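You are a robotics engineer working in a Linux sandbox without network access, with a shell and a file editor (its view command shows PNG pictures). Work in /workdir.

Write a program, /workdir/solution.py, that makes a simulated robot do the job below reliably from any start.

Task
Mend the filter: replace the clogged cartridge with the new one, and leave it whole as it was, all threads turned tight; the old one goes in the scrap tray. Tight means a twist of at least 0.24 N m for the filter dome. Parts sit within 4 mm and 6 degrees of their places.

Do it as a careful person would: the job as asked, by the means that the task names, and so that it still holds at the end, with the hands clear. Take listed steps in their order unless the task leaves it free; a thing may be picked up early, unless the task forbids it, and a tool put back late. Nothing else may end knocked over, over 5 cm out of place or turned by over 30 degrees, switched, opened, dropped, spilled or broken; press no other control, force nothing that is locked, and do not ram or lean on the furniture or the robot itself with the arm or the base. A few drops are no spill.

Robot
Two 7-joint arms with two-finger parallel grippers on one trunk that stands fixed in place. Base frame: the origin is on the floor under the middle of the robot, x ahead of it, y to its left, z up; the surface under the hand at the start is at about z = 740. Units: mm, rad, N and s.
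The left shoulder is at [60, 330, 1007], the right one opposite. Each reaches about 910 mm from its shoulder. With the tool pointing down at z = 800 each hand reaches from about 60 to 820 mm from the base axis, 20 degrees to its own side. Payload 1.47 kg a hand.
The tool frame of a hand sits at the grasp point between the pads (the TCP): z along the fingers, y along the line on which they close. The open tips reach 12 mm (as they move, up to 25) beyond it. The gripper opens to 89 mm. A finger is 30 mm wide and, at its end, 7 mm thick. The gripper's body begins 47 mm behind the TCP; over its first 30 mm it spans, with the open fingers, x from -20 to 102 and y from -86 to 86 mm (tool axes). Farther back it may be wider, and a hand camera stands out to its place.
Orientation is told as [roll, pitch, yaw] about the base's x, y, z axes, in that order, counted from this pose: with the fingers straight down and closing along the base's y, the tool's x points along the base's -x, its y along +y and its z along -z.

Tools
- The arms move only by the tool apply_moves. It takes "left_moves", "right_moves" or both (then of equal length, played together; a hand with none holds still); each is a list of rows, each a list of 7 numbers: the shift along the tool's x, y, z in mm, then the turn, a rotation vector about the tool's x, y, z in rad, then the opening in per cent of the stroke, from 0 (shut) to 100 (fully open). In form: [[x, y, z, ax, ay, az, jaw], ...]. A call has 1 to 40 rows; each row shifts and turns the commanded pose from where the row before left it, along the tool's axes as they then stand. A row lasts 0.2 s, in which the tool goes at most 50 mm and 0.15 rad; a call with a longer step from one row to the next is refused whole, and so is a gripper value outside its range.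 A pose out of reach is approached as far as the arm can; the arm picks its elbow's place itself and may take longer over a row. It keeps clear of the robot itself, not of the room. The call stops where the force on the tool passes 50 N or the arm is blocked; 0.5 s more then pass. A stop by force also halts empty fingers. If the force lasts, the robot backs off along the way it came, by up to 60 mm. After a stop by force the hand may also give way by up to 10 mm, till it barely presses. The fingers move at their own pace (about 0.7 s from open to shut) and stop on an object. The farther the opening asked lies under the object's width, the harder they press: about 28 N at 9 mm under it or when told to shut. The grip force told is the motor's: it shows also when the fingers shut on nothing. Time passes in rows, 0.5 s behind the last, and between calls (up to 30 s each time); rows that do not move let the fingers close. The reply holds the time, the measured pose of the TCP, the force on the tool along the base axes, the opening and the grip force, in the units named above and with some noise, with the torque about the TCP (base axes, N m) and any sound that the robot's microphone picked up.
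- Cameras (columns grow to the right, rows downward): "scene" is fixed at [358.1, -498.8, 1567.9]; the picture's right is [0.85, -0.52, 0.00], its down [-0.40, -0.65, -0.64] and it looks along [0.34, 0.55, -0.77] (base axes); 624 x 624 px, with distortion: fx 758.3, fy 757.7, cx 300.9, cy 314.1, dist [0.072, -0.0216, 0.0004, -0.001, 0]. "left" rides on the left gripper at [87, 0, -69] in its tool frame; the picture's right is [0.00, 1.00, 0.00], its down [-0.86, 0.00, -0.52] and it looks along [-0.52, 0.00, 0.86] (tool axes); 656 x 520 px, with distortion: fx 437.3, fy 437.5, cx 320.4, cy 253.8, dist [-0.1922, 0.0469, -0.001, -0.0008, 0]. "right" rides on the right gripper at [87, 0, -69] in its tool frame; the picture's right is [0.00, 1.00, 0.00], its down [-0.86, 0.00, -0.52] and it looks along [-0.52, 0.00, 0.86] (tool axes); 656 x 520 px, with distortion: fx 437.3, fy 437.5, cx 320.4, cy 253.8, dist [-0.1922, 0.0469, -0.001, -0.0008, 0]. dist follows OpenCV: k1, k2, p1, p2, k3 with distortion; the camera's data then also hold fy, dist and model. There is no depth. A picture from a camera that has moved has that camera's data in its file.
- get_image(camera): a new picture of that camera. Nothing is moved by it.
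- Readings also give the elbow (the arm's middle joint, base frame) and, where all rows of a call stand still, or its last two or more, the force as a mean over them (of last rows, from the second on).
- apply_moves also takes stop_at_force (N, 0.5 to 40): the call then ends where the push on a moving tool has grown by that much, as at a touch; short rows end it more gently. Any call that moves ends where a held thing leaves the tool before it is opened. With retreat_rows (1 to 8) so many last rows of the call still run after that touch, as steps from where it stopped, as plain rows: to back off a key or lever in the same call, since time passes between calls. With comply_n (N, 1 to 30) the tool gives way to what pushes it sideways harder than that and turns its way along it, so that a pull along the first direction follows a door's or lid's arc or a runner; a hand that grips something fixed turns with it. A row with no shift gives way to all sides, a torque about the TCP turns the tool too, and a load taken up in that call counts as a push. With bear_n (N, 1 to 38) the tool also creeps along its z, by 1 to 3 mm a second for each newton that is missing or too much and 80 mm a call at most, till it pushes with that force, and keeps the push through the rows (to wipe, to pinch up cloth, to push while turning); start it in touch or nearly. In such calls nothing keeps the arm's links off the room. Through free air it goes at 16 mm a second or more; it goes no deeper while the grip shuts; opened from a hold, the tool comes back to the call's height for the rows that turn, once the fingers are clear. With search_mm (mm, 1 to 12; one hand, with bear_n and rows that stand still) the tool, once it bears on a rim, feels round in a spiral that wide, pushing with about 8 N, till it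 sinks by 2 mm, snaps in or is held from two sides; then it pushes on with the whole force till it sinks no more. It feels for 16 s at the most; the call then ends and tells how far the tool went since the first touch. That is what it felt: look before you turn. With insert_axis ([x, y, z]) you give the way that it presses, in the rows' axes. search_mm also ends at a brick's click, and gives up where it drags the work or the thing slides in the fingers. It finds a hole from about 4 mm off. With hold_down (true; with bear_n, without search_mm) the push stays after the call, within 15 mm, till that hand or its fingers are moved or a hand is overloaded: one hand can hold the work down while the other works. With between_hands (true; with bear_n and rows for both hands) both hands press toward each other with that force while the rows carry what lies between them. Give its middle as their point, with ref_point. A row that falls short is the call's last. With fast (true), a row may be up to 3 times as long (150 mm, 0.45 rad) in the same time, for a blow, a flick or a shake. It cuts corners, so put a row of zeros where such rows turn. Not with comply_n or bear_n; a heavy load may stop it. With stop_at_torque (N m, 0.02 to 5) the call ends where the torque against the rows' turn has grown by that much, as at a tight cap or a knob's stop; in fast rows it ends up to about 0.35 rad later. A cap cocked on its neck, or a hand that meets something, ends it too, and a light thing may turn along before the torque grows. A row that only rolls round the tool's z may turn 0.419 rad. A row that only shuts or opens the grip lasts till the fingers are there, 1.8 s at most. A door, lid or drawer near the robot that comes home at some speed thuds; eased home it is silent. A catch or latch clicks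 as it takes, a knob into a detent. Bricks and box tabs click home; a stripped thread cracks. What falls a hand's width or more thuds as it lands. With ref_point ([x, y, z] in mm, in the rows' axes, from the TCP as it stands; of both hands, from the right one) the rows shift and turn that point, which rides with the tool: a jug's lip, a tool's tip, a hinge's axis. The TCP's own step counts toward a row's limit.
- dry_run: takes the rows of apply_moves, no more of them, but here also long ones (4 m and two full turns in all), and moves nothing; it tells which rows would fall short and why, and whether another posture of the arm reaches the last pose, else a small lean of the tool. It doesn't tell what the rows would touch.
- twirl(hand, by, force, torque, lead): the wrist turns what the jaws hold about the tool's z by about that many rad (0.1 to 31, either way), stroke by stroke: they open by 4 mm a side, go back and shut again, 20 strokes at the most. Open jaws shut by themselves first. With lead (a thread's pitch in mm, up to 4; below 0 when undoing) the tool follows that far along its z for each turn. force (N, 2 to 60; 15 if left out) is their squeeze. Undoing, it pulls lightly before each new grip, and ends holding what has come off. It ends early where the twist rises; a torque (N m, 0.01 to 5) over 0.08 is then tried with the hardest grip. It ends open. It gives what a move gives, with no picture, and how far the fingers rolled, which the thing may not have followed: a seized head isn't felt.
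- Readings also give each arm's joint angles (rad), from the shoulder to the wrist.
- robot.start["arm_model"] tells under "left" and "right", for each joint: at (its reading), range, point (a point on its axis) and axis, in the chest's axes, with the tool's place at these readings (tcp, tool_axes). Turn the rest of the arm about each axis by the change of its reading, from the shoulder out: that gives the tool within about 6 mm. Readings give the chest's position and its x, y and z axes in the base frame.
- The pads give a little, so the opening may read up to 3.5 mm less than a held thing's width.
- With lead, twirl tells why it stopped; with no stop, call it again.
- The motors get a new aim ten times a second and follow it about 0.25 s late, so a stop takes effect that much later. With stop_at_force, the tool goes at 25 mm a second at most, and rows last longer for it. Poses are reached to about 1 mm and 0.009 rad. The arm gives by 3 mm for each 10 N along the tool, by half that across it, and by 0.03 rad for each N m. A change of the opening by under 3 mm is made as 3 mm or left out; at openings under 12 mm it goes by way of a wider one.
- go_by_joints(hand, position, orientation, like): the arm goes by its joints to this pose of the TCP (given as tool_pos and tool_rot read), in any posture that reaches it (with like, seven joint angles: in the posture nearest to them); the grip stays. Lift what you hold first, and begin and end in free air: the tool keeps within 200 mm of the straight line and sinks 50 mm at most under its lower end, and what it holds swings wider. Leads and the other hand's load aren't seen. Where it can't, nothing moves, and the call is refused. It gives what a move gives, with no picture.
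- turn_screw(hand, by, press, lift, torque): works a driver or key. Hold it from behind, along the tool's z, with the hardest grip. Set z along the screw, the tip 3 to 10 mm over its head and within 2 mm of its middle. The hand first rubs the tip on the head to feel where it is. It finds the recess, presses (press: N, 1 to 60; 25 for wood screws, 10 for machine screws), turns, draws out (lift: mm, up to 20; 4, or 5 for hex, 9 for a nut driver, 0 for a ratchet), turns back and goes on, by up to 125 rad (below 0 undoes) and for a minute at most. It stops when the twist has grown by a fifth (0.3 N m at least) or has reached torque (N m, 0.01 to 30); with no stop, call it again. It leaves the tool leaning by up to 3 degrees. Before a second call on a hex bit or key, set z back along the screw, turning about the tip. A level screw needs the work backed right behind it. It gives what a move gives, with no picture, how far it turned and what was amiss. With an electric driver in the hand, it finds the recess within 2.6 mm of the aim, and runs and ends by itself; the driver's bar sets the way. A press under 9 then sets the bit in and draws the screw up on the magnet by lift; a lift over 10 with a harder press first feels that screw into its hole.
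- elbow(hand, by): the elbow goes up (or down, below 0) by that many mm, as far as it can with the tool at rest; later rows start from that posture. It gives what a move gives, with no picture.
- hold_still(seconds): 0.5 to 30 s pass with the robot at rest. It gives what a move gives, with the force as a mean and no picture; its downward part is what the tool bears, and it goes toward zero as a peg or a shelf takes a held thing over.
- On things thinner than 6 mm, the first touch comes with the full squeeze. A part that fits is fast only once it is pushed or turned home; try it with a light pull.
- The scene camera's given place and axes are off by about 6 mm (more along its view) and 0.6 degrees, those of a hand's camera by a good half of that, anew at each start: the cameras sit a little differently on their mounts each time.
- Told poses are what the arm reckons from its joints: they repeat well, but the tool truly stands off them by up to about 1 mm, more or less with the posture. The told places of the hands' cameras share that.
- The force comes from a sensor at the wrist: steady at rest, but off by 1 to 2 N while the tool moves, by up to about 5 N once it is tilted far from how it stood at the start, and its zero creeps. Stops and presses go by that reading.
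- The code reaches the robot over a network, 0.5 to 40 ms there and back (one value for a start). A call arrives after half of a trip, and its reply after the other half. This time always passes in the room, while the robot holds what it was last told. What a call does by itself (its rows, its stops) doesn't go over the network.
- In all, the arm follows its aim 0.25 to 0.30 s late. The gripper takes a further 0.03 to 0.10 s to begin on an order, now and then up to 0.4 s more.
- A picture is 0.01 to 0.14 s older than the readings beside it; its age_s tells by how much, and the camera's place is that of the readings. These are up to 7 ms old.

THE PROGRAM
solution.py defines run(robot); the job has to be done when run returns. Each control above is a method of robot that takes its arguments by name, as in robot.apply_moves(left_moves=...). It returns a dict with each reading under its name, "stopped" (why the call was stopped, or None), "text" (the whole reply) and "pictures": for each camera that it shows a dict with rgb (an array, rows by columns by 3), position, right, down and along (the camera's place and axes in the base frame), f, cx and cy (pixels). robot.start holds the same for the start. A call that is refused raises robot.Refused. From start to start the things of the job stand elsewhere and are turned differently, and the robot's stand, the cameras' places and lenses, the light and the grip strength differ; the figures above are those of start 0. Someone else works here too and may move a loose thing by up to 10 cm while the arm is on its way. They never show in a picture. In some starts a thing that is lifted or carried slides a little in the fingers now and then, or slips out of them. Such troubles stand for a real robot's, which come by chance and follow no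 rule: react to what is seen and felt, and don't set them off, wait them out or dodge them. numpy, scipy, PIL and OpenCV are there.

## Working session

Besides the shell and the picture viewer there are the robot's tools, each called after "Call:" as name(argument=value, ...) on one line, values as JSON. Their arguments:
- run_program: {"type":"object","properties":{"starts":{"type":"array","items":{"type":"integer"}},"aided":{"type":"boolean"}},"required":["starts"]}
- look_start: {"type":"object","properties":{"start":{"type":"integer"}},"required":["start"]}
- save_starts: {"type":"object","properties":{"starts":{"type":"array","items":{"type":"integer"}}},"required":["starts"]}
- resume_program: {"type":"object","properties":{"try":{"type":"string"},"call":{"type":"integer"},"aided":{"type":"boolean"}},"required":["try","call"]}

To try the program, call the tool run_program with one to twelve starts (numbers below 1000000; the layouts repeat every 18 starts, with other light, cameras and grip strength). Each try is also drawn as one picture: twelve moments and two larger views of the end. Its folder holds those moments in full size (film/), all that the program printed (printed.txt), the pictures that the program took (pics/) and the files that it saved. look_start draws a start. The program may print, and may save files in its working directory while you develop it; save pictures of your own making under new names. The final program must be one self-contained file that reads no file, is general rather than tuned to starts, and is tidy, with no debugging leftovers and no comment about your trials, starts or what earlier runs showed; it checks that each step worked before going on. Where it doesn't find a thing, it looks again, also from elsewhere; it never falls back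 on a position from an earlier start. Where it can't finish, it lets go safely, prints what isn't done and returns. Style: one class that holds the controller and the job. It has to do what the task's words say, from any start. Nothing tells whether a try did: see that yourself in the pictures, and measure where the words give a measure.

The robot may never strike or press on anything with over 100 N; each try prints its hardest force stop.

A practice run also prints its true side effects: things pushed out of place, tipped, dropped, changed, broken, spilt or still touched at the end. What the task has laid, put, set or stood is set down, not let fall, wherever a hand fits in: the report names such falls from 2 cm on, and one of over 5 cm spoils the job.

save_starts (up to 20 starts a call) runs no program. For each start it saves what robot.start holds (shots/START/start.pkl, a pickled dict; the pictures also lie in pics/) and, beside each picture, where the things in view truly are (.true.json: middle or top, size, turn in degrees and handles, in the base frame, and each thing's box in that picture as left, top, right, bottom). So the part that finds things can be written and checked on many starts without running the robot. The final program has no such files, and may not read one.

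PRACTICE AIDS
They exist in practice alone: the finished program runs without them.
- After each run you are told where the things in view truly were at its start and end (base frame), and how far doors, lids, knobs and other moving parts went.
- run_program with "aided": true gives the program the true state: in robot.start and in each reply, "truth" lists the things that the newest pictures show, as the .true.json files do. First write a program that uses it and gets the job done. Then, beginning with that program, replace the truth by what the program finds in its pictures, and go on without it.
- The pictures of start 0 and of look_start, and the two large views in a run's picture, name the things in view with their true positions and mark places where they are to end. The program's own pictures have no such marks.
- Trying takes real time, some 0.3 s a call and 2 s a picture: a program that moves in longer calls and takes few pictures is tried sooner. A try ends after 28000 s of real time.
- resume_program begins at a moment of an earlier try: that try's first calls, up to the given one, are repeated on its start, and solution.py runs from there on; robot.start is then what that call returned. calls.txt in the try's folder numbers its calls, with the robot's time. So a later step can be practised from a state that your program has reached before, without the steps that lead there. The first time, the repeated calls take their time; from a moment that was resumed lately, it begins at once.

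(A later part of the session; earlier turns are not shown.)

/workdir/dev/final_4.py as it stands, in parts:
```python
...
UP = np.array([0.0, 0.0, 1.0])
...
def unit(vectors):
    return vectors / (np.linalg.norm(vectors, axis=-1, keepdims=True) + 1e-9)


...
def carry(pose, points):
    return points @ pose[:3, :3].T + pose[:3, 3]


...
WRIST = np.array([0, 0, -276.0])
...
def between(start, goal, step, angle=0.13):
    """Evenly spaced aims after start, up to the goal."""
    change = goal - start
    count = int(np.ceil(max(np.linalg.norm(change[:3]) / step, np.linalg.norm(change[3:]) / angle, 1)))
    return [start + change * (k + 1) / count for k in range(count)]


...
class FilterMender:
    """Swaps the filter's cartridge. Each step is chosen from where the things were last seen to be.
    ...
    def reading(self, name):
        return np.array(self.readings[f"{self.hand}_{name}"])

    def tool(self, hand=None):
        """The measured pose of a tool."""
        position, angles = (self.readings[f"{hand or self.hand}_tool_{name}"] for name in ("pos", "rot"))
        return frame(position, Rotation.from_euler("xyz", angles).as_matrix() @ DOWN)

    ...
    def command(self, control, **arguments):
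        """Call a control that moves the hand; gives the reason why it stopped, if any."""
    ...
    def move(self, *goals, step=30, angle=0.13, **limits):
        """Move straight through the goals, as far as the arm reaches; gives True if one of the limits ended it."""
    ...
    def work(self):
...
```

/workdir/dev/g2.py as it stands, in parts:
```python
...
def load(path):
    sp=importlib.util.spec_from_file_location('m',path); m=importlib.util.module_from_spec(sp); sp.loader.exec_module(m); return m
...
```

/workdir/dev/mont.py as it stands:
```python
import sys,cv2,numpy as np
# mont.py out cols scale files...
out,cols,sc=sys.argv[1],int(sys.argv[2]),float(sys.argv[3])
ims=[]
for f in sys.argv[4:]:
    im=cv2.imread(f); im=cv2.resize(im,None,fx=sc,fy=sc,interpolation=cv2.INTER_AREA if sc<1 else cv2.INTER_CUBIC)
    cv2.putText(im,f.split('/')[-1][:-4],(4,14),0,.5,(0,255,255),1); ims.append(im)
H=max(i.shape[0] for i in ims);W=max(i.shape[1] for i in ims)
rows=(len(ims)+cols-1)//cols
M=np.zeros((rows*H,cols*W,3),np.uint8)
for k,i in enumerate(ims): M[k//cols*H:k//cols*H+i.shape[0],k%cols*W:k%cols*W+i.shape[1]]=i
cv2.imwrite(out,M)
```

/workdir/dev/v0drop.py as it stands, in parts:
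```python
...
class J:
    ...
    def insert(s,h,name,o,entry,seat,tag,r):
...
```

Call:
run_program(starts=[135,136,137,138,139,140,141,142,143,144,145,151])

```text
start 135: the program ran to its end; ended at 494 s after 207 calls; force stops 0; side effects: none; picture: runs/044_start135/film.png
truly, at the start (base frame, mm): water filter middle [743.0, 174.0, 810.0], turned -91.0 degrees; new cartridge middle [663.0, 399.0, 794.0], turned 113.0 degrees; cartridge cage middle [735.0, 220.0, 816.0], turned -91.0 degrees; sealing stopper middle [735.0, 220.0, 865.0], turned -91.0 degrees; filter dome middle [735.0, 220.0, 841.0], turned -91.0 degrees; clogged cartridge middle [735.0, 220.0, 814.0], turned -91.0 degrees; scrap top [664.0, -172.0, 744.0], turned -95.0 degrees
truly, at the end (base frame, mm): water filter middle [742.0, 174.0, 810.0], turned -91.0 degrees; new cartridge middle [734.0, 221.0, 814.0], turned 97.0 degrees; cartridge cage middle [735.0, 221.0, 816.0], turned -90.0 degrees; filter dome middle [734.0, 221.0, 841.0], turned 117.0 degrees; clogged cartridge middle [666.0, -172.0, 794.0], turned -157.0 degrees; scrap top [664.0, -172.0, 744.0], turned -95.0 degrees; scrap tray middle [664.0, -172.0, 760.0], turned -95.0 degrees; network plug middle [616.0, -338.0, 746.0], turned 90.0 degrees; bottom letter boxes door middle [597.0, -506.0, 1070.0], turned to 0.0 degrees (shut 0.0, open 105.0); network plug middle [616.0, -382.0, 746.0], turned 90.0 degrees; steel dish middle [663.0, 399.0, 745.0], turned -67.0 degrees; power plug middle [618.0, -438.0, 745.0], turned 90.0 degrees; blue network lead middle [748.0, -360.0, 743.0]
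truly, parts that move: bottom letter boxes door turns from 0 (shut) to 105 (open) degrees: 0 at the start, 0 to 0 on the way, 0 at the end
The dome is on its seat and took a twist of 0.34 N m.
The filter is mended.

start 136: the program ran to its end; ended at 481 s after 212 calls; force stops 0; side effects: none; picture: runs/044_start136/film.png
truly, at the start (base frame, mm): water filter middle [570.0, 23.0, 810.0], turned -98.0 degrees; new cartridge middle [608.0, 265.0, 794.0], turned 112.0 degrees; cartridge cage middle [568.0, 70.0, 816.0], turned -98.0 degrees; filter dome middle [568.0, 70.0, 841.0], turned -98.0 degrees; clogged cartridge middle [568.0, 70.0, 814.0], turned -98.0 degrees; scrap top [648.0, -257.0, 744.0], turned -91.0 degrees; scrap tray middle [648.0, -257.0, 760.0], turned -91.0 degrees; network plug middle [566.0, -438.0, 746.0], turned 90.0 degrees
truly, at the end (base frame, mm): water filter middle [570.0, 24.0, 810.0], turned -98.0 degrees; new cartridge middle [568.0, 70.0, 814.0], turned 92.0 degrees; cartridge cage middle [568.0, 71.0, 816.0], turned -102.0 degrees; filter dome middle [568.0, 70.0, 841.0], turned 107.0 degrees; clogged cartridge middle [649.0, -256.0, 794.0], turned -129.0 degrees; scrap top [648.0, -257.0, 744.0], turned -91.0 degrees; bottom letter boxes door middle [547.0, -606.0, 1070.0], turned to 0.0 degrees (shut 0.0, open 105.0); network plug middle [566.0, -438.0, 746.0], turned 90.0 degrees; network plug middle [566.0, -482.0, 746.0], turned 90.0 degrees; power plug middle [568.0, -538.0, 745.0], turned 90.0 degrees; scrap tray middle [648.0, -257.0, 760.0], turned -91.0 degrees; power plug middle [568.0, -582.0, 745.0], turned 90.0 degrees; blue network lead middle [698.0, -460.0, 743.0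]; steel dish middle [608.0, 265.0, 745.0], turned -68.0 degrees; black power lead middle [698.0, -560.0, 742.0]
truly, parts that move: bottom letter boxes door turns from 0 (shut) to 105 (open) degrees: 0 at the start, 0 to 0 on the way, 0 at the end
The dome is on its seat and took a twist of 0.37 N m.
The filter is mended.

start 137: the program ran to its end; ended at 457 s after 196 calls; force stops 0; side effects: none; picture: runs/044_start137/film.png
truly, at the start (base frame, mm): water filter middle [530.0, -31.0, 810.0], turned -148.0 degrees; new cartridge middle [600.0, 260.0, 794.0], turned 99.0 degrees; cartridge cage middle [564.0, 1.0, 816.0], turned -148.0 degrees; filter dome middle [564.0, 1.0, 841.0], turned -148.0 degrees; clogged cartridge middle [564.0, 1.0, 814.0], turned -148.0 degrees; scrap top [564.0, -277.0, 744.0], turned -118.0 degrees; scrap tray middle [564.0, -277.0, 760.0], turned -118.0 degrees; steel dish middle [600.0, 260.0, 745.0], turned -81.0 degrees
truly, at the end (base frame, mm): water filter middle [530.0, -30.0, 810.0], turned -148.0 degrees; new cartridge middle [565.0, 1.0, 814.0], turned 72.0 degrees; cartridge cage middle [564.0, 1.0, 816.0], turned -148.0 degrees; filter dome middle [565.0, 1.0, 841.0], turned 40.0 degrees; clogged cartridge middle [566.0, -275.0, 794.0], turned -175.0 degrees; scrap top [565.0, -276.0, 744.0], turned -118.0 degrees; scrap tray middle [565.0, -276.0, 760.0], turned -118.0 degrees; network plug middle [566.0, -488.0, 746.0], turned 90.0 degrees; network plug middle [566.0, -532.0, 746.0], turned 90.0 degrees; power plug middle [568.0, -588.0, 745.0], turned 90.0 degrees; steel dish middle [600.0, 260.0, 745.0], turned -81.0 degrees; blue network lead middle [698.0, -510.0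, 743.0]; power plug middle [568.0, -632.0, 745.0], turned 90.0 degrees; filter leaflet middle [832.0, -164.0, 873.0], turned -95.0 degrees
The dome is on its seat and took a twist of 0.37 N m.
The filter is mended.

start 138: the program ran to its end; ended at 786 s after 366 calls; force stops 0; side effects: none; picture: runs/044_start138/film.png
truly, at the start (base frame, mm): water filter middle [524.0, 28.0, 810.0], turned -86.0 degrees; new cartridge middle [617.0, 332.0, 794.0], turned 88.0 degrees; cartridge cage middle [512.0, 74.0, 816.0], turned -86.0 degrees; filter dome middle [512.0, 74.0, 841.0], turned -86.0 degrees; clogged cartridge middle [512.0, 74.0, 814.0], turned -86.0 degrees; scrap top [623.0, -263.0, 744.0], turned -79.0 degrees; scrap tray middle [623.0, -263.0, 760.0], turned -79.0 degrees; steel dish middle [617.0, 332.0, 745.0], turned -92.0 degrees; bottom letter boxes door middle [547.0, -556.0, 1070.0], turned to 0.0 degrees (shut 0.0, open 105.0); network plug middle [566.0, -388.0, 746.0], turned 90.0 degrees; network plug middle [566.0, -432.0, 746.0], turned 90.0 degrees
truly, at the end (base frame, mm): water filter middle [524.0, 29.0, 810.0], turned -85.0 degrees; new cartridge middle [511.0, 73.0, 814.0], turned 91.0 degrees; cartridge cage middle [511.0, 74.0, 816.0], turned -104.0 degrees; filter dome middle [511.0, 74.0, 841.0], turned -137.0 degrees; clogged cartridge middle [624.0, -263.0, 794.0], turned 172.0 degrees; scrap top [623.0, -263.0, 744.0], turned -79.0 degrees; bottom letter boxes door middle [547.0, -556.0, 1070.0], turned to 0.0 degrees (shut 0.0, open 105.0); network plug middle [566.0, -388.0, 746.0], turned 90.0 degrees; network plug middle [566.0, -432.0, 746.0], turned 90.0 degrees; power plug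 middle [568.0, -488.0, 745.0], turned 90.0 degrees; power plug middle [568.0, -532.0, 745.0], turned 90.0 degrees; scrap tray middle [623.0, -263.0, 760.0], turned -79.0 degrees; blue network lead middle [698.0, -410.0, 743.0]; black power lead middle [698.0, -510.0, 742.0]; steel dish middle [617.0, 332.0, 745.0], turned -92.0 degrees
truly, parts that move: bottom letter boxes door turns from 0 (shut) to 105 (open) degrees: 0 at the start, 0 to 0 on the way, 0 at the end
Trouble: the right arm was stopped: stopped in row 18 (right hand): the arm was blocked (forearm on something outside); the commanded pose is now the measured one
Trouble: the old cartridge slipped out of the fingers
Trouble: the dome does not go in
Could not set the part aside: the dome slipped out of the fingers
The dome is on its seat and took a twist of 0.37 N m.
The filter is mended.

start 139: the program ran to its end; ended at 506 s after 222 calls; force stops 0; side effects: none; picture: runs/044_start139/film.png
truly, at the start (base frame, mm): water filter middle [684.0, 115.0, 810.0], turned -111.0 degrees; new cartridge middle [579.0, 395.0, 794.0], turned 74.0 degrees; cartridge cage middle [692.0, 161.0, 816.0], turned -111.0 degrees; sealing stopper middle [692.0, 161.0, 865.0], turned -111.0 degrees; filter dome middle [692.0, 161.0, 841.0], turned -111.0 degrees; clogged cartridge middle [692.0, 161.0, 814.0], turned -111.0 degrees; scrap top [627.0, -145.0, 744.0], turned -97.0 degrees; steel dish middle [579.0, 395.0, 745.0], turned -106.0 degrees; teal t-shirt middle [630.0, 633.0, 781.0], its own corners (two of the hem, then the upper outer ends) [[694.0, 633.0, 746.0], [633.0, 630.0, 746.0], [595.0, 727.0, 746.0], [680.0, 552.0, 746.0]], the middle of its top edge [555.0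, 662.0, 751.0], 18% lying open; scrap tray middle [627.0, -145.0, 760.0], turned -97.0 degrees
truly, at the end (base frame, mm): water filter middle [683.0, 115.0, 810.0], turned -111.0 degrees; new cartridge middle [692.0, 162.0, 814.0], turned 52.0 degrees; cartridge cage middle [692.0, 162.0, 816.0], turned -111.0 degrees; sealing stopper middle [692.0, 161.0, 865.0], turned -111.0 degrees; filter dome middle [692.0, 162.0, 841.0], turned 95.0 degrees; clogged cartridge middle [629.0, -146.0, 794.0], turned -170.0 degrees; scrap top [627.0, -145.0, 744.0], turned -97.0 degrees; network plug middle [566.0, -338.0, 746.0], turned 90.0 degrees; network plug middle [566.0, -382.0, 746.0], turned 90.0 degrees; power plug middle [568.0, -438.0, 745.0], turned 90.0 degrees; scrap tray middle [627.0, -145.0, 760.0], turned -97.0 degrees; power plug middle [568.0, -482.0, 745.0], turned 90.0 degrees; blue network lead middle [698.0, -360.0, 743.0]; steel dish middle [579.0, 395.0, 745.0], turned -106.0 degrees; black power lead middle [698.0, -460.0, 742.0]
The dome is on its seat and took a twist of 0.36 N m.
The filter is mended.

start 140: the program ran to its end; ended at 497 s after 214 calls; force stops 0; side effects: none; picture: runs/044_start140/film.png
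truly, at the start (base frame, mm): water filter middle [691.0, 67.0, 810.0], turned -94.0 degrees; new cartridge middle [697.0, 293.0, 794.0], turned 78.0 degrees; cartridge cage middle [686.0, 114.0, 816.0], turned -94.0 degrees; sealing stopper middle [686.0, 114.0, 865.0], turned -94.0 degrees; filter dome middle [686.0, 114.0, 841.0], turned -94.0 degrees; clogged cartridge middle [686.0, 114.0, 814.0], turned -94.0 degrees; scrap top [722.0, -229.0, 744.0], turned -93.0 degrees; steel dish middle [697.0, 293.0, 745.0], turned -102.0 degrees
truly, at the end (base frame, mm): water filter middle [691.0, 67.0, 810.0], turned -94.0 degrees; new cartridge middle [686.0, 114.0, 814.0], turned 62.0 degrees; cartridge cage middle [686.0, 113.0, 816.0], turned -95.0 degrees; filter dome middle [686.0, 114.0, 841.0], turned 112.0 degrees; clogged cartridge middle [723.0, -229.0, 794.0], turned -172.0 degrees; scrap top [722.0, -229.0, 744.0], turned -93.0 degrees; bottom letter boxes door middle [597.0, -556.0, 1070.0], turned to 0.0 degrees (shut 0.0, open 105.0); network plug middle [616.0, -388.0, 746.0], turned 90.0 degrees; scrap tray middle [722.0, -229.0, 760.0], turned -93.0 degrees; network plug middle [616.0, -432.0, 746.0], turned 90.0 degrees; power plug middle [618.0, -488.0, 745.0], turned 90.0 degrees; steel dish middle [697.0, 293.0, 745.0], turned -102.0 degrees; blue network lead middle [748.0, -410.0, 743.0]; power plug middle [618.0, -532.0, 745.0], turned 90.0 degrees
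truly, parts that move: bottom letter boxes door turns from 0 (shut) to 105 (open) degrees: 0 at the start, 0 to 0 on the way, 0 at the end
The dome is on its seat and took a twist of 0.38 N m.
The filter is mended.

start 141: the program ran to its end; ended at 488 s after 201 calls; force stops 0; side effects: none; picture: runs/044_start141/film.png
truly, at the start (base frame, mm): water filter middle [635.0, -3.0, 810.0], turned -142.0 degrees; new cartridge middle [683.0, 214.0, 794.0], turned 67.0 degrees; cartridge cage middle [666.0, 32.0, 816.0], turned -142.0 degrees; sealing stopper middle [666.0, 32.0, 865.0], turned -142.0 degrees; filter dome middle [666.0, 32.0, 841.0], turned -142.0 degrees; clogged cartridge middle [666.0, 32.0, 814.0], turned -142.0 degrees; scrap top [726.0, -272.0, 744.0], turned -99.0 degrees; steel dish middle [683.0, 214.0, 745.0], turned -113.0 degrees; scrap tray middle [726.0, -272.0, 760.0], turned -99.0 degrees
truly, at the end (base frame, mm): water filter middle [634.0, -3.0, 810.0], turned -142.0 degrees; new cartridge middle [666.0, 32.0, 814.0], turned 52.0 degrees; cartridge cage middle [666.0, 32.0, 816.0], turned -133.0 degrees; filter dome middle [666.0, 32.0, 841.0], turned 63.0 degrees; clogged cartridge middle [727.0, -273.0, 794.0], turned 163.0 degrees; scrap top [726.0, -272.0, 744.0], turned -99.0 degrees; network plug middle [666.0, -488.0, 746.0], turned 90.0 degrees; scrap tray middle [726.0, -272.0, 760.0], turned -99.0 degrees; network plug middle [666.0, -532.0, 746.0], turned 90.0 degrees; steel dish middle [683.0, 214.0, 745.0], turned -113.0 degrees; power plug middle [668.0, -588.0, 745.0], turned 90.0 degrees
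The dome is on its seat and took a twist of 0.35 N m.
The filter is mended.

start 142: the program ran to its end; ended at 462 s after 193 calls; force stops 0; side effects: none; picture: runs/044_start142/film.png
truly, at the start (base frame, mm): water filter middle [597.0, -53.0, 810.0], turned -58.0 degrees; new cartridge middle [619.0, 299.0, 794.0], turned 67.0 degrees; cartridge cage middle [566.0, -18.0, 816.0], turned -58.0 degrees; filter dome middle [566.0, -18.0, 841.0], turned -58.0 degrees; clogged cartridge middle [566.0, -18.0, 814.0], turned -58.0 degrees; scrap top [565.0, -295.0, 744.0], turned -97.0 degrees; scrap tray middle [565.0, -295.0, 760.0], turned -97.0 degrees; steel dish middle [619.0, 299.0, 745.0], turned -113.0 degrees; network plug middle [566.0, -438.0, 746.0], turned 90.0 degrees
truly, at the end (base frame, mm): water filter middle [598.0, -53.0, 810.0], turned -59.0 degrees; new cartridge middle [567.0, -19.0, 814.0], turned 36.0 degrees; cartridge cage middle [566.0, -20.0, 816.0], turned -57.0 degrees; filter dome middle [566.0, -18.0, 841.0], turned 130.0 degrees; clogged cartridge middle [567.0, -295.0, 794.0], turned -86.0 degrees; scrap top [565.0, -295.0, 744.0], turned -97.0 degrees; bottom letter boxes door middle [547.0, -606.0, 1070.0], turned to 0.0 degrees (shut 0.0, open 105.0); network plug middle [566.0, -438.0, 746.0], turned 90.0 degrees; network plug middle [566.0, -482.0, 746.0], turned 90.0 degrees; power plug middle [568.0, -538.0, 745.0], turned 90.0 degrees; scrap tray middle [565.0, -295.0, 760.0], turned -97.0 degrees; power plug middle [568.0, -582.0, 745.0], turned 90.0 degrees; blue network lead middle [698.0, -460.0, 743.0]; black power lead middle [698.0, -560.0, 742.0]; steel dish middle [619.0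, 299.0, 745.0], turned -113.0 degrees
truly, parts that move: bottom letter boxes door turns from 0 (shut) to 105 (open) degrees: 0 at the start, 0 to 0 on the way, 0 at the end
The dome is on its seat and took a twist of 0.37 N m.
The filter is mended.

start 143: the program ran to its end; ended at 464 s after 189 calls; force stops 0; side effects: none; picture: runs/044_start143/film.png
truly, at the start (base frame, mm): water filter middle [596.0, -29.0, 810.0], turned -19.0 degrees; new cartridge middle [582.0, 233.0, 794.0], turned 127.0 degrees; cartridge cage middle [549.0, -22.0, 816.0], turned -19.0 degrees; filter dome middle [549.0, -22.0, 841.0], turned -19.0 degrees; clogged cartridge middle [549.0, -22.0, 814.0], turned -19.0 degrees; scrap top [601.0, -227.0, 744.0], turned -94.0 degrees; scrap tray middle [601.0, -227.0, 760.0], turned -94.0 degrees; network plug middle [566.0, -438.0, 746.0], turned 90.0 degrees; bottom letter boxes door middle [547.0, -606.0, 1070.0], turned to 0.0 degrees (shut 0.0, open 105.0)
truly, at the end (base frame, mm): water filter middle [596.0, -29.0, 810.0], turned -19.0 degrees; new cartridge middle [549.0, -22.0, 814.0], turned 101.0 degrees; cartridge cage middle [550.0, -22.0, 816.0], turned -20.0 degrees; filter dome middle [549.0, -22.0, 841.0], turned 171.0 degrees; clogged cartridge middle [601.0, -228.0, 794.0], turned -40.0 degrees; scrap top [601.0, -227.0, 744.0], turned -94.0 degrees; bottom letter boxes door middle [547.0, -606.0, 1070.0], turned to 0.0 degrees (shut 0.0, open 105.0); network plug middle [566.0, -438.0, 746.0], turned 90.0 degrees; network plug middle [566.0, -482.0, 746.0], turned 90.0 degrees; power plug middle [568.0, -538.0, 745.0], turned 90.0 degrees; power plug middle [568.0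, -582.0, 745.0], turned 90.0 degrees; blue network lead middle [698.0, -460.0, 743.0]; black power lead middle [698.0, -560.0, 742.0]; scrap tray middle [601.0, -227.0, 760.0], turned -94.0 degrees; steel dish middle [582.0, 233.0, 745.0], turned -53.0 degrees
truly, parts that move: bottom letter boxes door turns from 0 (shut) to 105 (open) degrees: 0 at the start, 0 to 0 on the way, 0 at the end
The dome is on its seat and took a twist of 0.34 N m.
The filter is mended.

start 144: the program ran to its end; ended at 491 s after 212 calls; force stops 0; side effects: none; picture: runs/044_start144/film.png
truly, at the start (base frame, mm): water filter middle [640.0, 43.0, 810.0], turned -69.0 degrees; new cartridge middle [660.0, 253.0, 794.0], turned 88.0 degrees; cartridge cage middle [615.0, 83.0, 816.0], turned -69.0 degrees; filter dome middle [615.0, 83.0, 841.0], turned -69.0 degrees; clogged cartridge middle [615.0, 83.0, 814.0], turned -69.0 degrees; scrap top [621.0, -224.0, 744.0], turned -87.0 degrees
truly, at the end (base frame, mm): water filter middle [640.0, 43.0, 810.0], turned -68.0 degrees; new cartridge middle [616.0, 82.0, 814.0], turned 73.0 degrees; cartridge cage middle [617.0, 82.0, 816.0], turned -69.0 degrees; filter dome middle [615.0, 83.0, 841.0], turned 139.0 degrees; clogged cartridge middle [622.0, -226.0, 794.0], turned -136.0 degrees; scrap top [621.0, -224.0, 744.0], turned -87.0 degrees; network plug middle [566.0, -438.0, 746.0], turned 90.0 degrees; scrap tray middle [621.0, -224.0, 760.0], turned -87.0 degrees; network plug middle [566.0, -482.0, 746.0], turned 90.0 degrees; power plug middle [568.0, -538.0, 745.0], turned 90.0 degrees; blue network lead middle [698.0, -460.0, 743.0]; steel dish middle [660.0, 253.0,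 745.0], turned -92.0 degrees; power plug middle [568.0, -582.0, 745.0], turned 90.0 degrees; black power lead middle [698.0, -560.0, 742.0]
The dome is on its seat and took a twist of 0.35 N m.
The filter is mended.

start 145: the program ran to its end; ended at 474 s after 192 calls; force stops 0; side effects: none; picture: runs/044_start145/film.png
truly, at the start (base frame, mm): water filter middle [520.0, -99.0, 810.0], turned -65.0 degrees; new cartridge middle [569.0, 188.0, 794.0], turned 96.0 degrees; cartridge cage middle [493.0, -61.0, 816.0], turned -65.0 degrees; filter dome middle [493.0, -61.0, 841.0], turned -65.0 degrees; clogged cartridge middle [493.0, -61.0, 814.0], turned -65.0 degrees; scrap top [644.0, -402.0, 744.0], turned -115.0 degrees; steel dish middle [569.0, 188.0, 745.0], turned -84.0 degrees; scrap tray middle [644.0, -402.0, 760.0], turned -115.0 degrees
truly, at the end (base frame, mm): water filter middle [520.0, -99.0, 810.0], turned -65.0 degrees; new cartridge middle [493.0, -60.0, 814.0], turned 70.0 degrees; cartridge cage middle [494.0, -60.0, 816.0], turned -64.0 degrees; filter dome middle [493.0, -60.0, 841.0], turned 123.0 degrees; clogged cartridge middle [644.0, -402.0, 794.0], turned -107.0 degrees; scrap top [644.0, -402.0, 744.0], turned -115.0 degrees; bottom letter boxes door middle [547.0, -706.0, 1070.0], turned to 0.0 degrees (shut 0.0, open 105.0); network plug middle [566.0, -538.0, 746.0], turned 90.0 degrees; network plug middle [566.0, -582.0, 746.0], turned 90.0 degrees; power plug middle [568.0, -638.0, 745.0], turned 90.0 degrees; power plug middle [568.0, -682.0, 745.0], turned 90.0 degrees; scrap tray middle [644.0, -402.0, 760.0], turned -115.0 degrees; blue network lead middle [698.0, -560.0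, 743.0]; steel dish middle [569.0, 188.0, 745.0], turned -84.0 degrees; black power lead middle [698.0, -660.0, 742.0]
truly, parts that move: bottom letter boxes door turns from 0 (shut) to 105 (open) degrees: 0 at the start, 0 to 0 on the way, 0 at the end
The dome is on its seat and took a twist of 0.37 N m.
The filter is mended.

start 151: the program ran to its end; ended at 456 s after 186 calls; force stops 0; side effects: none; picture: runs/044_start151/film.png
truly, at the start (base frame, mm): water filter middle [591.0, -65.0, 810.0], turned -85.0 degrees; new cartridge middle [630.0, 329.0, 794.0], turned 61.0 degrees; cartridge cage middle [578.0, -20.0, 816.0], turned -85.0 degrees; sealing stopper middle [578.0, -20.0, 865.0], turned -85.0 degrees; filter dome middle [578.0, -20.0, 841.0], turned -85.0 degrees; clogged cartridge middle [578.0, -20.0, 814.0], turned -85.0 degrees; scrap top [573.0, -301.0, 744.0], turned -92.0 degrees; steel dish middle [630.0, 329.0, 745.0], turned -119.0 degrees; scrap tray middle [573.0, -301.0, 760.0], turned -92.0 degrees
truly, at the end (base frame, mm): water filter middle [593.0, -63.0, 810.0], turned -88.0 degrees; new cartridge middle [584.0, -17.0, 814.0], turned 24.0 degrees; cartridge cage middle [584.0, -17.0, 816.0], turned -85.0 degrees; sealing stopper middle [584.0, -17.0, 865.0], turned -86.0 degrees; filter dome middle [583.0, -17.0, 841.0], turned 102.0 degrees; clogged cartridge middle [573.0, -301.0, 794.0], turned -109.0 degrees; scrap top [573.0, -301.0, 744.0], turned -92.0 degrees; bottom letter boxes door middle [547.0, -606.0, 1070.0], turned to 0.0 degrees (shut 0.0, open 105.0); network plug middle [566.0, -438.0, 746.0], turned 90.0 degrees; scrap tray middle [573.0, -301.0, 760.0],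 turned -92.0 degrees; network plug middle [566.0, -482.0, 746.0], turned 90.0 degrees; power plug middle [568.0, -538.0, 745.0], turned 90.0 degrees; power plug middle [568.0, -582.0, 745.0], turned 90.0 degrees; blue network lead middle [698.0, -460.0, 743.0]; black power lead middle [698.0, -560.0, 742.0]
truly, parts that move: bottom letter boxes door turns from 0 (shut) to 105 (open) degrees: 0 at the start, 0 to 0 on the way, 0 at the end
The dome is on its seat and took a twist of 0.34 N m.
The filter is mended.
```

```bash
cd /workdir && cmp solution.py dev/final_4.py; ls runs/044_start138/pics/*.png | xargs -n1 basename | sed 's/.png//; s/_left/L/; s/_right/R/' | tr '\n' ' '; echo; awk '{print $1,$2,substr($4,1,3)}' runs/044_start138/calls.txt | sed -n 1,150p | tr '\n' ';'; ls runs/044_start138/film
```

```text
000L 000R 000_scene 002R 005R 007R 010R 014L 016L 019L 022L 025L 028L 030L 033L 037L 039L 049L 054L 061L 064L 067L 072L 076L 083L 088R 090R 097R 107R 114R 119L 121L 125L 128L 130L 133R 137L 142R 144R 158L 161L 163L 165L 167L 169L 172L 175L 177L 181R 184L 189R 191R 198R 201R 208R 212L 214L 219L 223L 232L 236L 239L 243L 246L 257L 260L 262L 266L 269L 331L 333L 335L 337L 340L 342L 344L 346L 349L 351L 356L 359L 369L 371L 373L 406L 
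1 4.8 app;2 4.8 get;3 9.8 app;4 9.8 get;5 13.2 app;6 13.2 get;7 16.6 app;8 16.6 get;9 21.5 app;10 24.9 app;11 24.9 get;12 29.9 app;13 29.9 get;14 33.2 app;15 33.2 get;16 36.6 app;17 36.6 get;18 42.2 app;19 42.2 get;20 47.4 app;21 47.4 get;22 50.8 app;23 50.8 get;24 54.2 app;25 54.2 get;26 55.5 dry;27 59.7 app;28 59.7 get;29 62.4 app;30 62.4 get;31 63.8 app;32 65.0 app;33 66.1 app;34 67.6 app;35 132.9 twi;36 134.1 app;37 137.4 app;38 137.4 get;39 137.8 dry;40 146.3 app;41 148.2 app;42 148.3 get;43 149.6 app;44 152.7 app;45 154.2 app;46 155.8 app;47 157.3 app;48 157.3 get;49 157.6 dry;50 160.6 app;51 160.6 get;52 163.3 app;53 163.3 get;54 164.9 app;55 166.6 app;56 167.8 app;57 171.3 app;58 171.3 get;59 173.4 dry;60 177.8 app;61 177.8 get;62 181.0 app;63 185.1 app;64 186.5 app;65 188.2 app;66 189.5 app;67 189.6 get;68 196.6 app;69 196.7 dry;70 202.0 app;71 202.0 get;72 204.7 app;73 204.8 get;74 206.3 app;75 207.6 app;76 208.7 app;77 209.6 elb;78 212.1 app;79 212.1 get;80 212.4 dry;81 213.2 elb;82 217.2 app;83 218.8 app;84 219.9 app;85 220.0 dry;86 221.3 elb;87 227.5 app;88 227.5 get;89 228.9 app;90 233.2 app;91 234.5 app;92 236.2 app;93 237.6 app;94 237.6 get;95 238.8 elb;96 244.8 app;97 249.9 app;98 249.9 get;99 253.0 app;100 253.0 get;101 254.7 elb;102 257.2 app;103 261.6 app;104 261.6 get;105 267.6 app;106 267.7 get;107 272.9 app;108 272.9 get;109 276.9 app;110 281.1 app;111 281.1 get;112 285.3 app;113 288.9 app;114 288.9 get;115 295.0 app;116 295.1 dry;117 301.8 app;118 301.8 get;119 304.5 app;120 304.5 get;121 305.9 app;122 307.0 app;123 308.1 app;124 309.5 app;125 310.6 app;126 312.2 app;127 316.7 hol;128 318.0 app;129 319.5 app;130 321.3 app;131 326.6 app;132 331.2 app;133 331.2 get;134 335.0 app;135 335.0 get;136 340.0 app;137 340.0 get;138 343.4 app;139 343.4 get;140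 346.8 app;141 346.8 get;142 352.1 app;143 352.2 get;144 355.2 app;145 355.2 get;146 358.1 app;147 362.4 app;148 362.4 get;149 368.5 app;150 368.5 get;00_0s.png
01_30s.png
02_54s.png
03_133s.png
04_173s.png
05_219s.png
06_285s.png
07_355s.png
08_448s.png
09_530s.png
10_660s.png
11_786s.png
```

View /workdir/runs/044_start138/film.png

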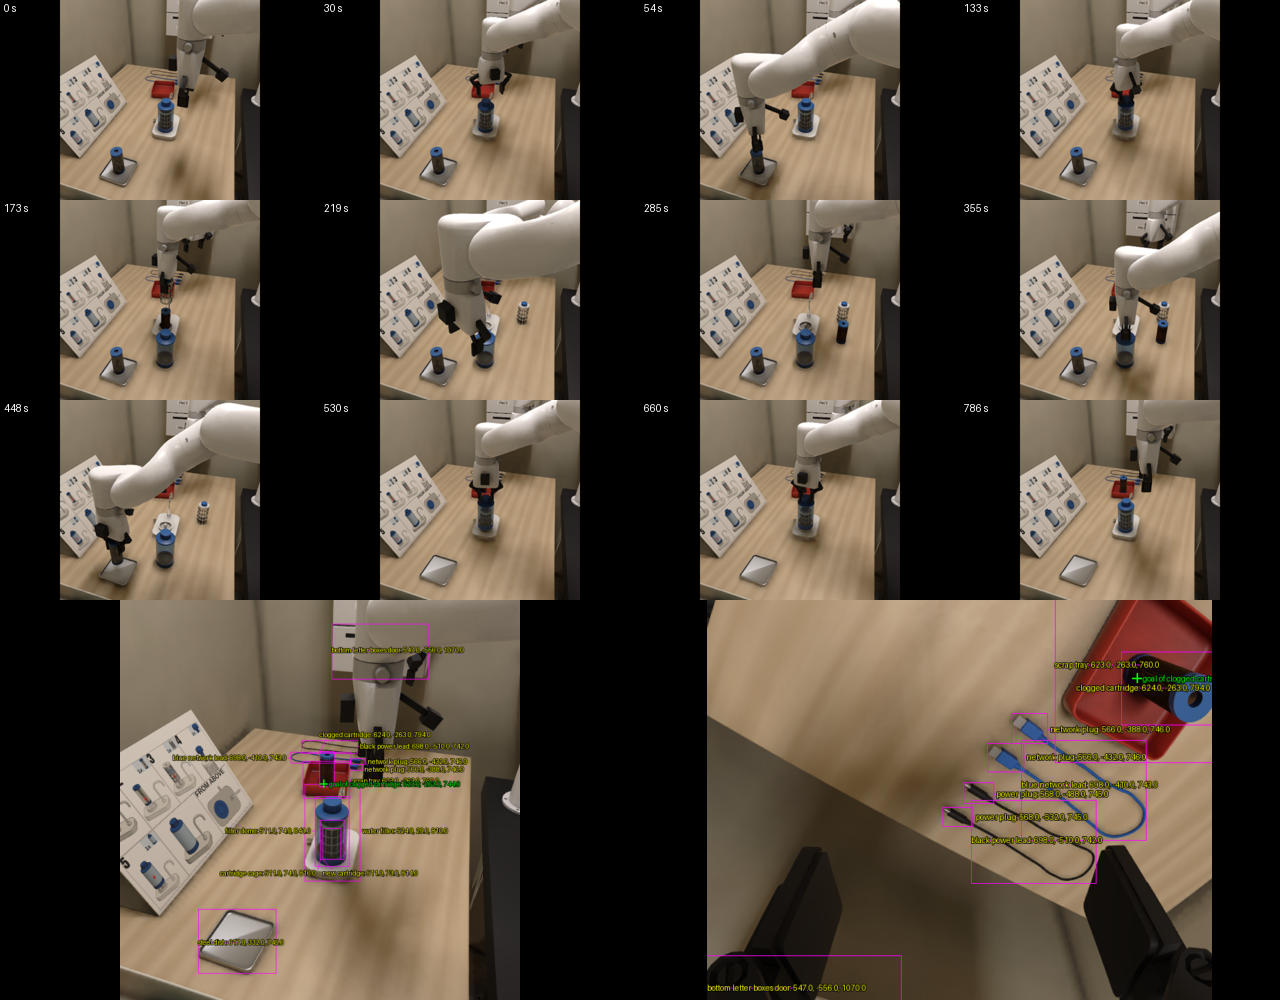

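```bash
cd /workdir && cat > solution.py <<'EOF'
def run(robot):
    r = robot.start
    for k in ('right_tool_pos', 'right_tool_rot', 'right_elbow', 'right_joint angles', 'right_wrist_force', 'left_tool_pos', 'left_elbow', 'stopped'):
        print(k, r.get(k))
    print(r.get('text', '')[:300])
EOF
python3 - <<'EOF'
import sys; sys.path.insert(0,'/workdir/dev')
import json,numpy as np
for run in ('038_start102','040_start120','044_start138'):
    import glob
    for f in sorted(glob.glob(f'/workdir/runs/{run}/pics/*right.json'))[4:11]:
        p=json.load(open(f)); print(run,f[-14:-11],p['position'],'yaw',round(np.arctan2(-p['right'][0],p['right'][1]),2))
EOF
```

```text
038_start102 011 [538.4, -230.1, 979.1] yaw -0.38
038_start102 063 [544.5, -228.9, 978.7] yaw -0.38
038_start102 115 [434.5, 104.5, 956.2] yaw -0.38
038_start102 117 [432.5, 105.5, 911.0] yaw -0.37
038_start102 125 [433.0, 105.8, 979.7] yaw -0.38
038_start102 128 [557.3, -208.5, 974.0] yaw -0.68
038_start102 135 [558.3, -209.3, 935.8] yaw -0.68
040_start120 010 [532.9, -222.5, 978.9] yaw -0.37
040_start120 079 [544.8, -229.8, 978.0] yaw -0.38
040_start120 109 [486.0, 157.1, 954.0] yaw -1.27
040_start120 111 [488.8, 156.5, 910.3] yaw -1.27
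040_start120 118 [489.0, 156.9, 980.9] yaw -1.27
040_start120 122 [578.8, -188.9, 975.2] yaw -0.98
040_start120 128 [578.8, -202.7, 935.6] yaw -0.98
044_start138 010 [522.5, -230.7, 979.8] yaw -0.38
044_start138 088 [428.2, 53.7, 957.1] yaw 0.23
044_start138 090 [427.0, 52.0, 911.5] yaw 0.23
044_start138 097 [425.8, 52.2, 981.5] yaw 0.23
044_start138 107 [326.7, 165.8, 934.4] yaw -1.33
044_start138 114 [324.4, 165.5, 932.4] yaw -1.33
044_start138 133 [541.5, -232.4, 978.2] yaw -0.38
```

Call:
resume_program(try="044_start138", call=82)

```text
start 138: the program ran to its end; ended at 217 s after 0 calls; force stops 0; side effects: wf old is still touched; picture: runs/045_start138/film.png
truly, at the start (base frame, mm): water filter middle [524.0, 28.0, 810.0], turned -86.0 degrees; new cartridge middle [617.0, 332.0, 794.0], turned 88.0 degrees; cartridge cage middle [512.0, 74.0, 816.0], turned -86.0 degrees; filter dome middle [512.0, 74.0, 841.0], turned -86.0 degrees; clogged cartridge middle [512.0, 74.0, 814.0], turned -86.0 degrees; scrap top [623.0, -263.0, 744.0], turned -79.0 degrees; scrap tray middle [623.0, -263.0, 760.0], turned -79.0 degrees; steel dish middle [617.0, 332.0, 745.0], turned -92.0 degrees; bottom letter boxes door middle [547.0, -556.0, 1070.0], turned to 0.0 degrees (shut 0.0, open 105.0); network plug middle [566.0, -388.0, 746.0], turned 90.0 degrees; network plug middle [566.0, -432.0, 746.0], turned 90.0 degrees
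truly, at the end (base frame, mm): water filter middle [524.0, 28.0, 810.0], turned -86.0 degrees; new cartridge middle [617.0, 332.0, 794.0], turned 88.0 degrees; cartridge cage middle [361.0, -55.0, 790.0], turned -108.0 degrees; sealing stopper middle [361.0, -55.0, 839.0], turned -108.0 degrees; filter dome middle [465.0, 236.0, 816.0], turned -69.0 degrees; clogged cartridge middle [625.0, -234.0, 876.0], turned -119.0 degrees; scrap top [623.0, -263.0, 744.0], turned -79.0 degrees; scrap tray middle [623.0, -263.0, 760.0], turned -79.0 degrees; network plug middle [566.0, -388.0, 746.0], turned 90.0 degrees; blue network lead middle [698.0, -410.0, 743.0]; network plug middle [566.0, -432.0, 746.0], turned 90.0 degrees; power plug middle [568.0, -488.0, 745.0], turned 90.0 degrees; black power lead middle [698.0, -510.0, 742.0]; steel dish middle [617.0, 332.0, 745.0], turned -92.0 degrees; teal t-shirt middle [629.0, 583.0, 781.0], its own corners (two of the hem, then the upper outer ends) [[694.0, 583.0, 746.0], [633.0, 581.0, 746.0], [595.0, 677.0, 746.0], [680.0, 502.0, 746.0]], the middle of its top edge [554.0, 612.0, 751.0], 18% lying open; bottom letter boxes door middle [547.0, -556.0, 1070.0], turned to 0.0 degrees (shut 0.0, open 105.0)
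truly, parts that move: bottom letter boxes door turns from 0 (shut) to 105 (open) degrees: 0 at the start, 0 to 0 on the way, 0 at the end
right_tool_pos [623.8, -233.5, 903.7]
right_tool_rot [-0.004, 0.004, -0.341]
right_elbow [261.1, -449.9, 1191.2]
right_joint angles [2.384, -0.843, -1.861, 1.646, -0.834, 1.311, -2.126]
right_wrist_force [0.6, 0.3, -1.3]
left_tool_pos [468.6, 414.1, 1029.8]
left_elbow [41.9, 395.2, 1297.1]
stopped stopped in row 18 (right hand): the arm was blocked (forearm on something outside); the commanded pose is now the measured one
t: 217.2
left_tool_pos: [468.6, 414.1, 1029.8]
left_tool_rot: [-0.004, 0.002, 1.002]
left_wrist_force: [0.0, 0.1, 0.0]
left_ft_torque: [-0.03, 0.01, 0.01]
left_finger_gap: 88.8
left_grasp_force: 0.0
left_joint angles: [0.705, -0.312, -0.801, 2.075, -0.227, 1.295, -2.147]
left_elbow: [41.9, 395.2, 12
```

Call:
resume_program(try="044_start138", call=81)

```text
start 138: the program ran to its end; ended at 213 s after 0 calls; force stops 0; side effects: wf old is still touched; picture: runs/046_start138/film.png
truly, at the start (base frame, mm): water filter middle [524.0, 28.0, 810.0], turned -86.0 degrees; new cartridge middle [617.0, 332.0, 794.0], turned 88.0 degrees; cartridge cage middle [512.0, 74.0, 816.0], turned -86.0 degrees; filter dome middle [512.0, 74.0, 841.0], turned -86.0 degrees; clogged cartridge middle [512.0, 74.0, 814.0], turned -86.0 degrees; scrap top [623.0, -263.0, 744.0], turned -79.0 degrees; scrap tray middle [623.0, -263.0, 760.0], turned -79.0 degrees; steel dish middle [617.0, 332.0, 745.0], turned -92.0 degrees; bottom letter boxes door middle [547.0, -556.0, 1070.0], turned to 0.0 degrees (shut 0.0, open 105.0); network plug middle [566.0, -388.0, 746.0], turned 90.0 degrees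; network plug middle [566.0, -432.0, 746.0], turned 90.0 degrees
truly, at the end (base frame, mm): water filter middle [524.0, 28.0, 810.0], turned -86.0 degrees; new cartridge middle [617.0, 332.0, 794.0], turned 88.0 degrees; cartridge cage middle [361.0, -55.0, 790.0], turned -108.0 degrees; sealing stopper middle [361.0, -55.0, 839.0], turned -108.0 degrees; filter dome middle [465.0, 236.0, 816.0], turned -69.0 degrees; clogged cartridge middle [512.0, 73.0, 884.0], turned -86.0 degrees; steel dish middle [617.0, 332.0, 745.0], turned -92.0 degrees; teal t-shirt middle [629.0, 583.0, 781.0], its own corners (two of the hem, then the upper outer ends) [[694.0, 583.0, 746.0], [633.0, 581.0, 746.0], [595.0, 677.0, 746.0], [680.0, 502.0, 746.0]], the middle of its top edge [554.0, 612.0, 751.0], 18% lying open; filter leaflet middle [887.0, 120.0, 873.0], turned -90.0 degrees; scrap tray middle [623.0, -263.0, 760.0], turned -79.0 degrees; washing tub middle [715.0, 590.0, 777.0], turned 0.0 degrees; orange t-shirt middle [796.0, 595.0, 783.0], its own corners (two of the hem, then the upper outer ends) [[816.0, 640.0, 746.0], [810.0, 573.0, 747.0], [820.0, 513.0, 746.0], [758.0, 661.0, 746.0]], the middle of its top edge [810.0, 550.0, 793.0], 16% lying open
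truly, parts that move: bottom letter boxes door turns from 0 (shut) to 105 (open) degrees: 0 at the start, 0 to 0 on the way, 0 at the end
right_tool_pos [510.1, 72.9, 912.1]
right_tool_rot [0.003, 0.002, 0.227]
right_elbow [309.1, -302.9, 1168.2]
right_joint angles [3.047, -0.939, -1.855, 1.468, -0.901, 1.403, -2.149]
right_wrist_force [0.4, 0.3, -0.8]
left_tool_pos [468.4, 414.1, 1029.9]
left_elbow [41.9, 395.2, 1297.1]
stopped None
t: 213.2
left_tool_pos: [468.4, 414.1, 1029.9]
left_tool_rot: [-0.004, 0.002, 1.002]
left_wrist_force: [-0.1, 0.0, -0.1]
left_ft_torque: [-0.01, -0.02, 0.01]
left_finger_gap: 88.8
left_grasp_force: 0.0
left_joint angles: [0.705, -0.312, -0.801, 2.075, -0.229, 1.295, -2.147]
left_elbow: [41.9, 395.2,
```

```bash
cd /workdir && cp dev/final_4.py solution.py
```

```text
(no output)
```

```bash
cd /workdir && ls runs/045_start138/film runs/045_start138/pics | head -30; python3 -c "
import json;print(json.load(open('runs/044_start138/pics/000_scene.json')))"; python3 dev/mont.py v/a.png 2 1.0 runs/044_start138/pics/000_scene.png $(ls runs/045_start138/film/*.png | tail -1); python3 - <<'EOF'
import pickle
s=pickle.load(open('/workdir/shots/12/start.pkl','rb'))
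for j in s['arm_model']['right']['joints'] if isinstance(s['arm_model']['right'],dict) and 'joints' in s['arm_model']['right'] else [s['arm_model']['right']]: print(j)
EOF
cat dev/kin.py | head -50
```

```text
runs/045_start138/film:
00_0s.png
01_17s.png
02_25s.png
03_37s.png
04_47s.png
05_60s.png
06_65s.png
07_146s.png
08_163s.png
09_185s.png
10_197s.png
11_217s.png
{'position': [321.5, 744.4, 1385.8], 'right': [-0.9489, -0.3157, 0.0], 'down': [-0.1763, 0.53, -0.8295], 'along': [0.2619, -0.7871, -0.5585], 'f': 618.4, 'cx': 300.9, 'cy': 314.1, 'fy': 617.9, 'dist': [0.072, -0.0216, 0.0004, -0.001, 0], 'model': 'radial', 'age_s': 0.111}
{'at': [0.82868, -0.2515, -0.15882, 1.85214, -0.03892, 1.53781, -2.4644], 'range': [[-3.05433, 3.05433], [-2.02458, 2.05949], [-3.05433, 3.05433], [-0.05236, 3.15905], [-3.05433, 3.05433], [-1.65806, 3.10669], [-3.05433, 3.05433]], 'point': [[60.0, -330.0, 0.0], [60.0, -330.0, 0.0], [10.7, -383.7, 283.8], [50.8, -352.3, 296.7], [321.7, -138.9, 362.8], [321.7, -138.9, 362.8], [380.9, -91.3, 265.8]], 'axis': [[0.0, 0.0, 1.0], [-0.7371, 0.6758, 0.0], [-0.1682, -0.1834, 0.9685], [-0.6243, 0.7802, 0.0393], [0.7795, 0.6255, -0.0329], [-0.6258, 0.78, 0.0005], [-0.0002, 0.0005, -1.0]], 'slides': [False, False, False, False, False, False, False], 'tcp': [380.9, -91.2, 116.0], 'tool_axes': [[-1.0, 0.0009, 0.0002], [0.0009, 1.0, 0.0005], [-0.0002, 0.0005, -1.0]]}
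import numpy as np, pickle
from scipy.spatial.transform import Rotation as Rot
from scipy.optimize import least_squares
R0=np.diag([-1.,1,-1])
def rot(yaw=0,pitch=0,roll=0): return Rot.from_euler('xyz',[roll,pitch,yaw]).as_matrix()@R0
class Arm:
    def __init__(s,start,h):
        m=start['arm_model'][h]
        s.at=np.array(m['at']); s.rng=np.array(m['range']); s.pt=np.array(m['point'])+start['chest position']; s.ax=np.array(m['axis'],float)
        s.ax/=np.linalg.norm(s.ax,axis=1)[:,None]
        s.tcp=np.array(m['tcp'])+start['chest position']; s.R=np.array(m['tool_axes']).T
    def fk(s,q):
        R=np.eye(3); t=np.zeros(3)
        Rs=Rot.from_rotvec(s.ax*(q-s.at)[:,None]).as_matrix()
        for i in range(7):
            t=t+R@(s.pt[i]-Rs[i]@s.pt[i]); R=R@Rs[i]
        return R@s.tcp+t, R@s.R
    def ik(s,p,R,q0):
        def f(q):
            a,b=s.fk(q)
            return np.r_[a-p,300*Rot.from_matrix(b@R.T).as_rotvec(),0.05*(q-q0)]
        r=least_squares(f,np.clip(q0,s.rng[:,0]+1e-3,s.rng[:,1]-1e-3),bounds=s.rng.T)
        return r.x,np.linalg.norm(r.fun[:6])
if __name__=='__main__':
    st=pickle.load(open('shots/0/start.pkl','rb'))
    a=Arm(st,'left')
    for pitch in [0,-0.2,-0.4]:
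      for z in [780,860,905,960,1030,1060]:
        lo,hi=500,900
        for _ in range(9):
            m=(lo+hi)/2
            q,e=a.ik(np.array([60+m*np.cos(-.4),330+m*np.sin(-.4),z]),rot(-.4+0.,pitch),np.array([.4,-1.2,0,.8,0,1.2,-2.9]))
            if e<.5: lo=m;qq=q
            else: hi=m
        print(pitch,z,round(lo),qq.round(2))ls: cannot access 'runs/045_start138/pics': No such file or directory
```

View /workdir/v/a.png

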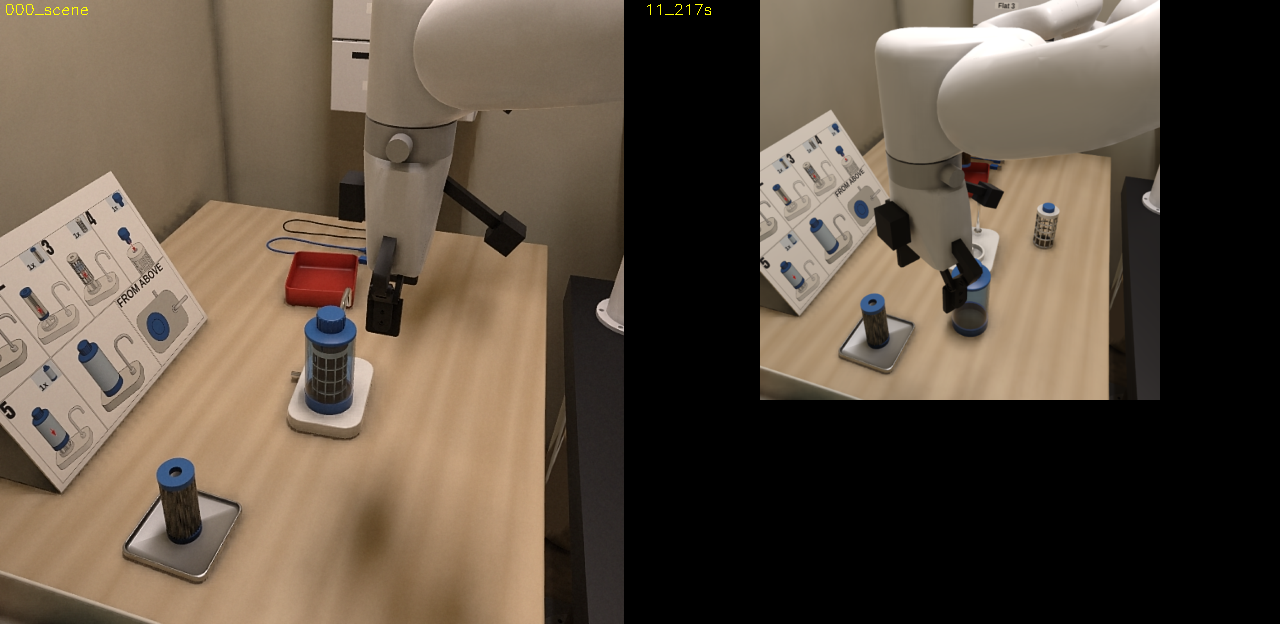

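```bash
cd /workdir && for d in runs/038_* runs/039_* runs/040_* runs/041_* runs/044_*; do n=$(grep -c elbow $d/calls.txt); s=${d##*start}; [ $n -gt 0 ] && echo "$s (layout $((s%18))): $(grep elbow $d/calls.txt | awk '{printf "%s ",$1}')"; done; grep -l "blocked" runs/*/printed.txt | xargs grep -h -o "arm was blocked ([^)]*)" | sort | uniq -c; grep -l "blocked" runs/*/printed.txt | tr '\n' ' '
```

```text
100 (layout 10): 5 
102 (layout 12): 10 
103 (layout 13): 10 
104 (layout 14): 10 20 30 46 55 69 78 
106 (layout 16): 1 
108 (layout 0): 5 17 29 43 83 91 114 
109 (layout 1): 5 
112 (layout 4): 22 
113 (layout 5): 5 11 
115 (layout 7): 1 
116 (layout 8): 78 82 
117 (layout 9): 10 
118 (layout 10): 9 
121 (layout 13): 10 
122 (layout 14): 10 
123 (layout 15): 9 
125 (layout 17): 5 
126 (layout 0): 5 
127 (layout 1): 1 
128 (layout 2): 10 
121 (layout 13): 10 
130 (layout 4): 9 
131 (layout 5): 22 
132 (layout 6): 10 
135 (layout 9): 10 
136 (layout 10): 5 
138 (layout 12): 77 81 86 95 101 
139 (layout 13): 23 39 221 
140 (layout 14): 14 
141 (layout 15): 5 23 
142 (layout 16): 22 
143 (layout 17): 5 
145 (layout 1): 1 
      4 arm was blocked (forearm on something outside)
runs/008_start9/printed.txt runs/033_start68/printed.txt runs/034_start70/printed.txt runs/044_start138/printed.txt runs/045_start138/printed.txt 
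```

```bash
cd /workdir && python3 - <<'EOF'
s=open('dev/final_4.py').read().replace('''def run(robot):
    FilterMender(robot).work()''','''def run(robot):
    j = FilterMender(robot); j.hand = "right"; j.gaps["right"] = 0
    def show(tag):
        shoulder = j.shoulders[j.hand]
        axis, elbow = unit(carry(j.tool(), WRIST) - shoulder), j.reading("elbow") - shoulder
        across = elbow - (elbow @ axis) * axis
        print(tag, j.aim[:3].round(), j.reading("elbow"), j.reading("joint angles")[:3], round(np.linalg.norm(across) - across @ unit(UP - axis[2] * axis)))
    show("start")
    for aim in between(j.aim, np.array([623, -263, 912, 0, 0, -0.4]), 90, 1):
        j.move(aim); show("moved")
        j.command("elbow", hand="right", by=200.0); show("raised")
''')
open('solution.py','w').write(s)
EOF
```

```text
(no output)
```

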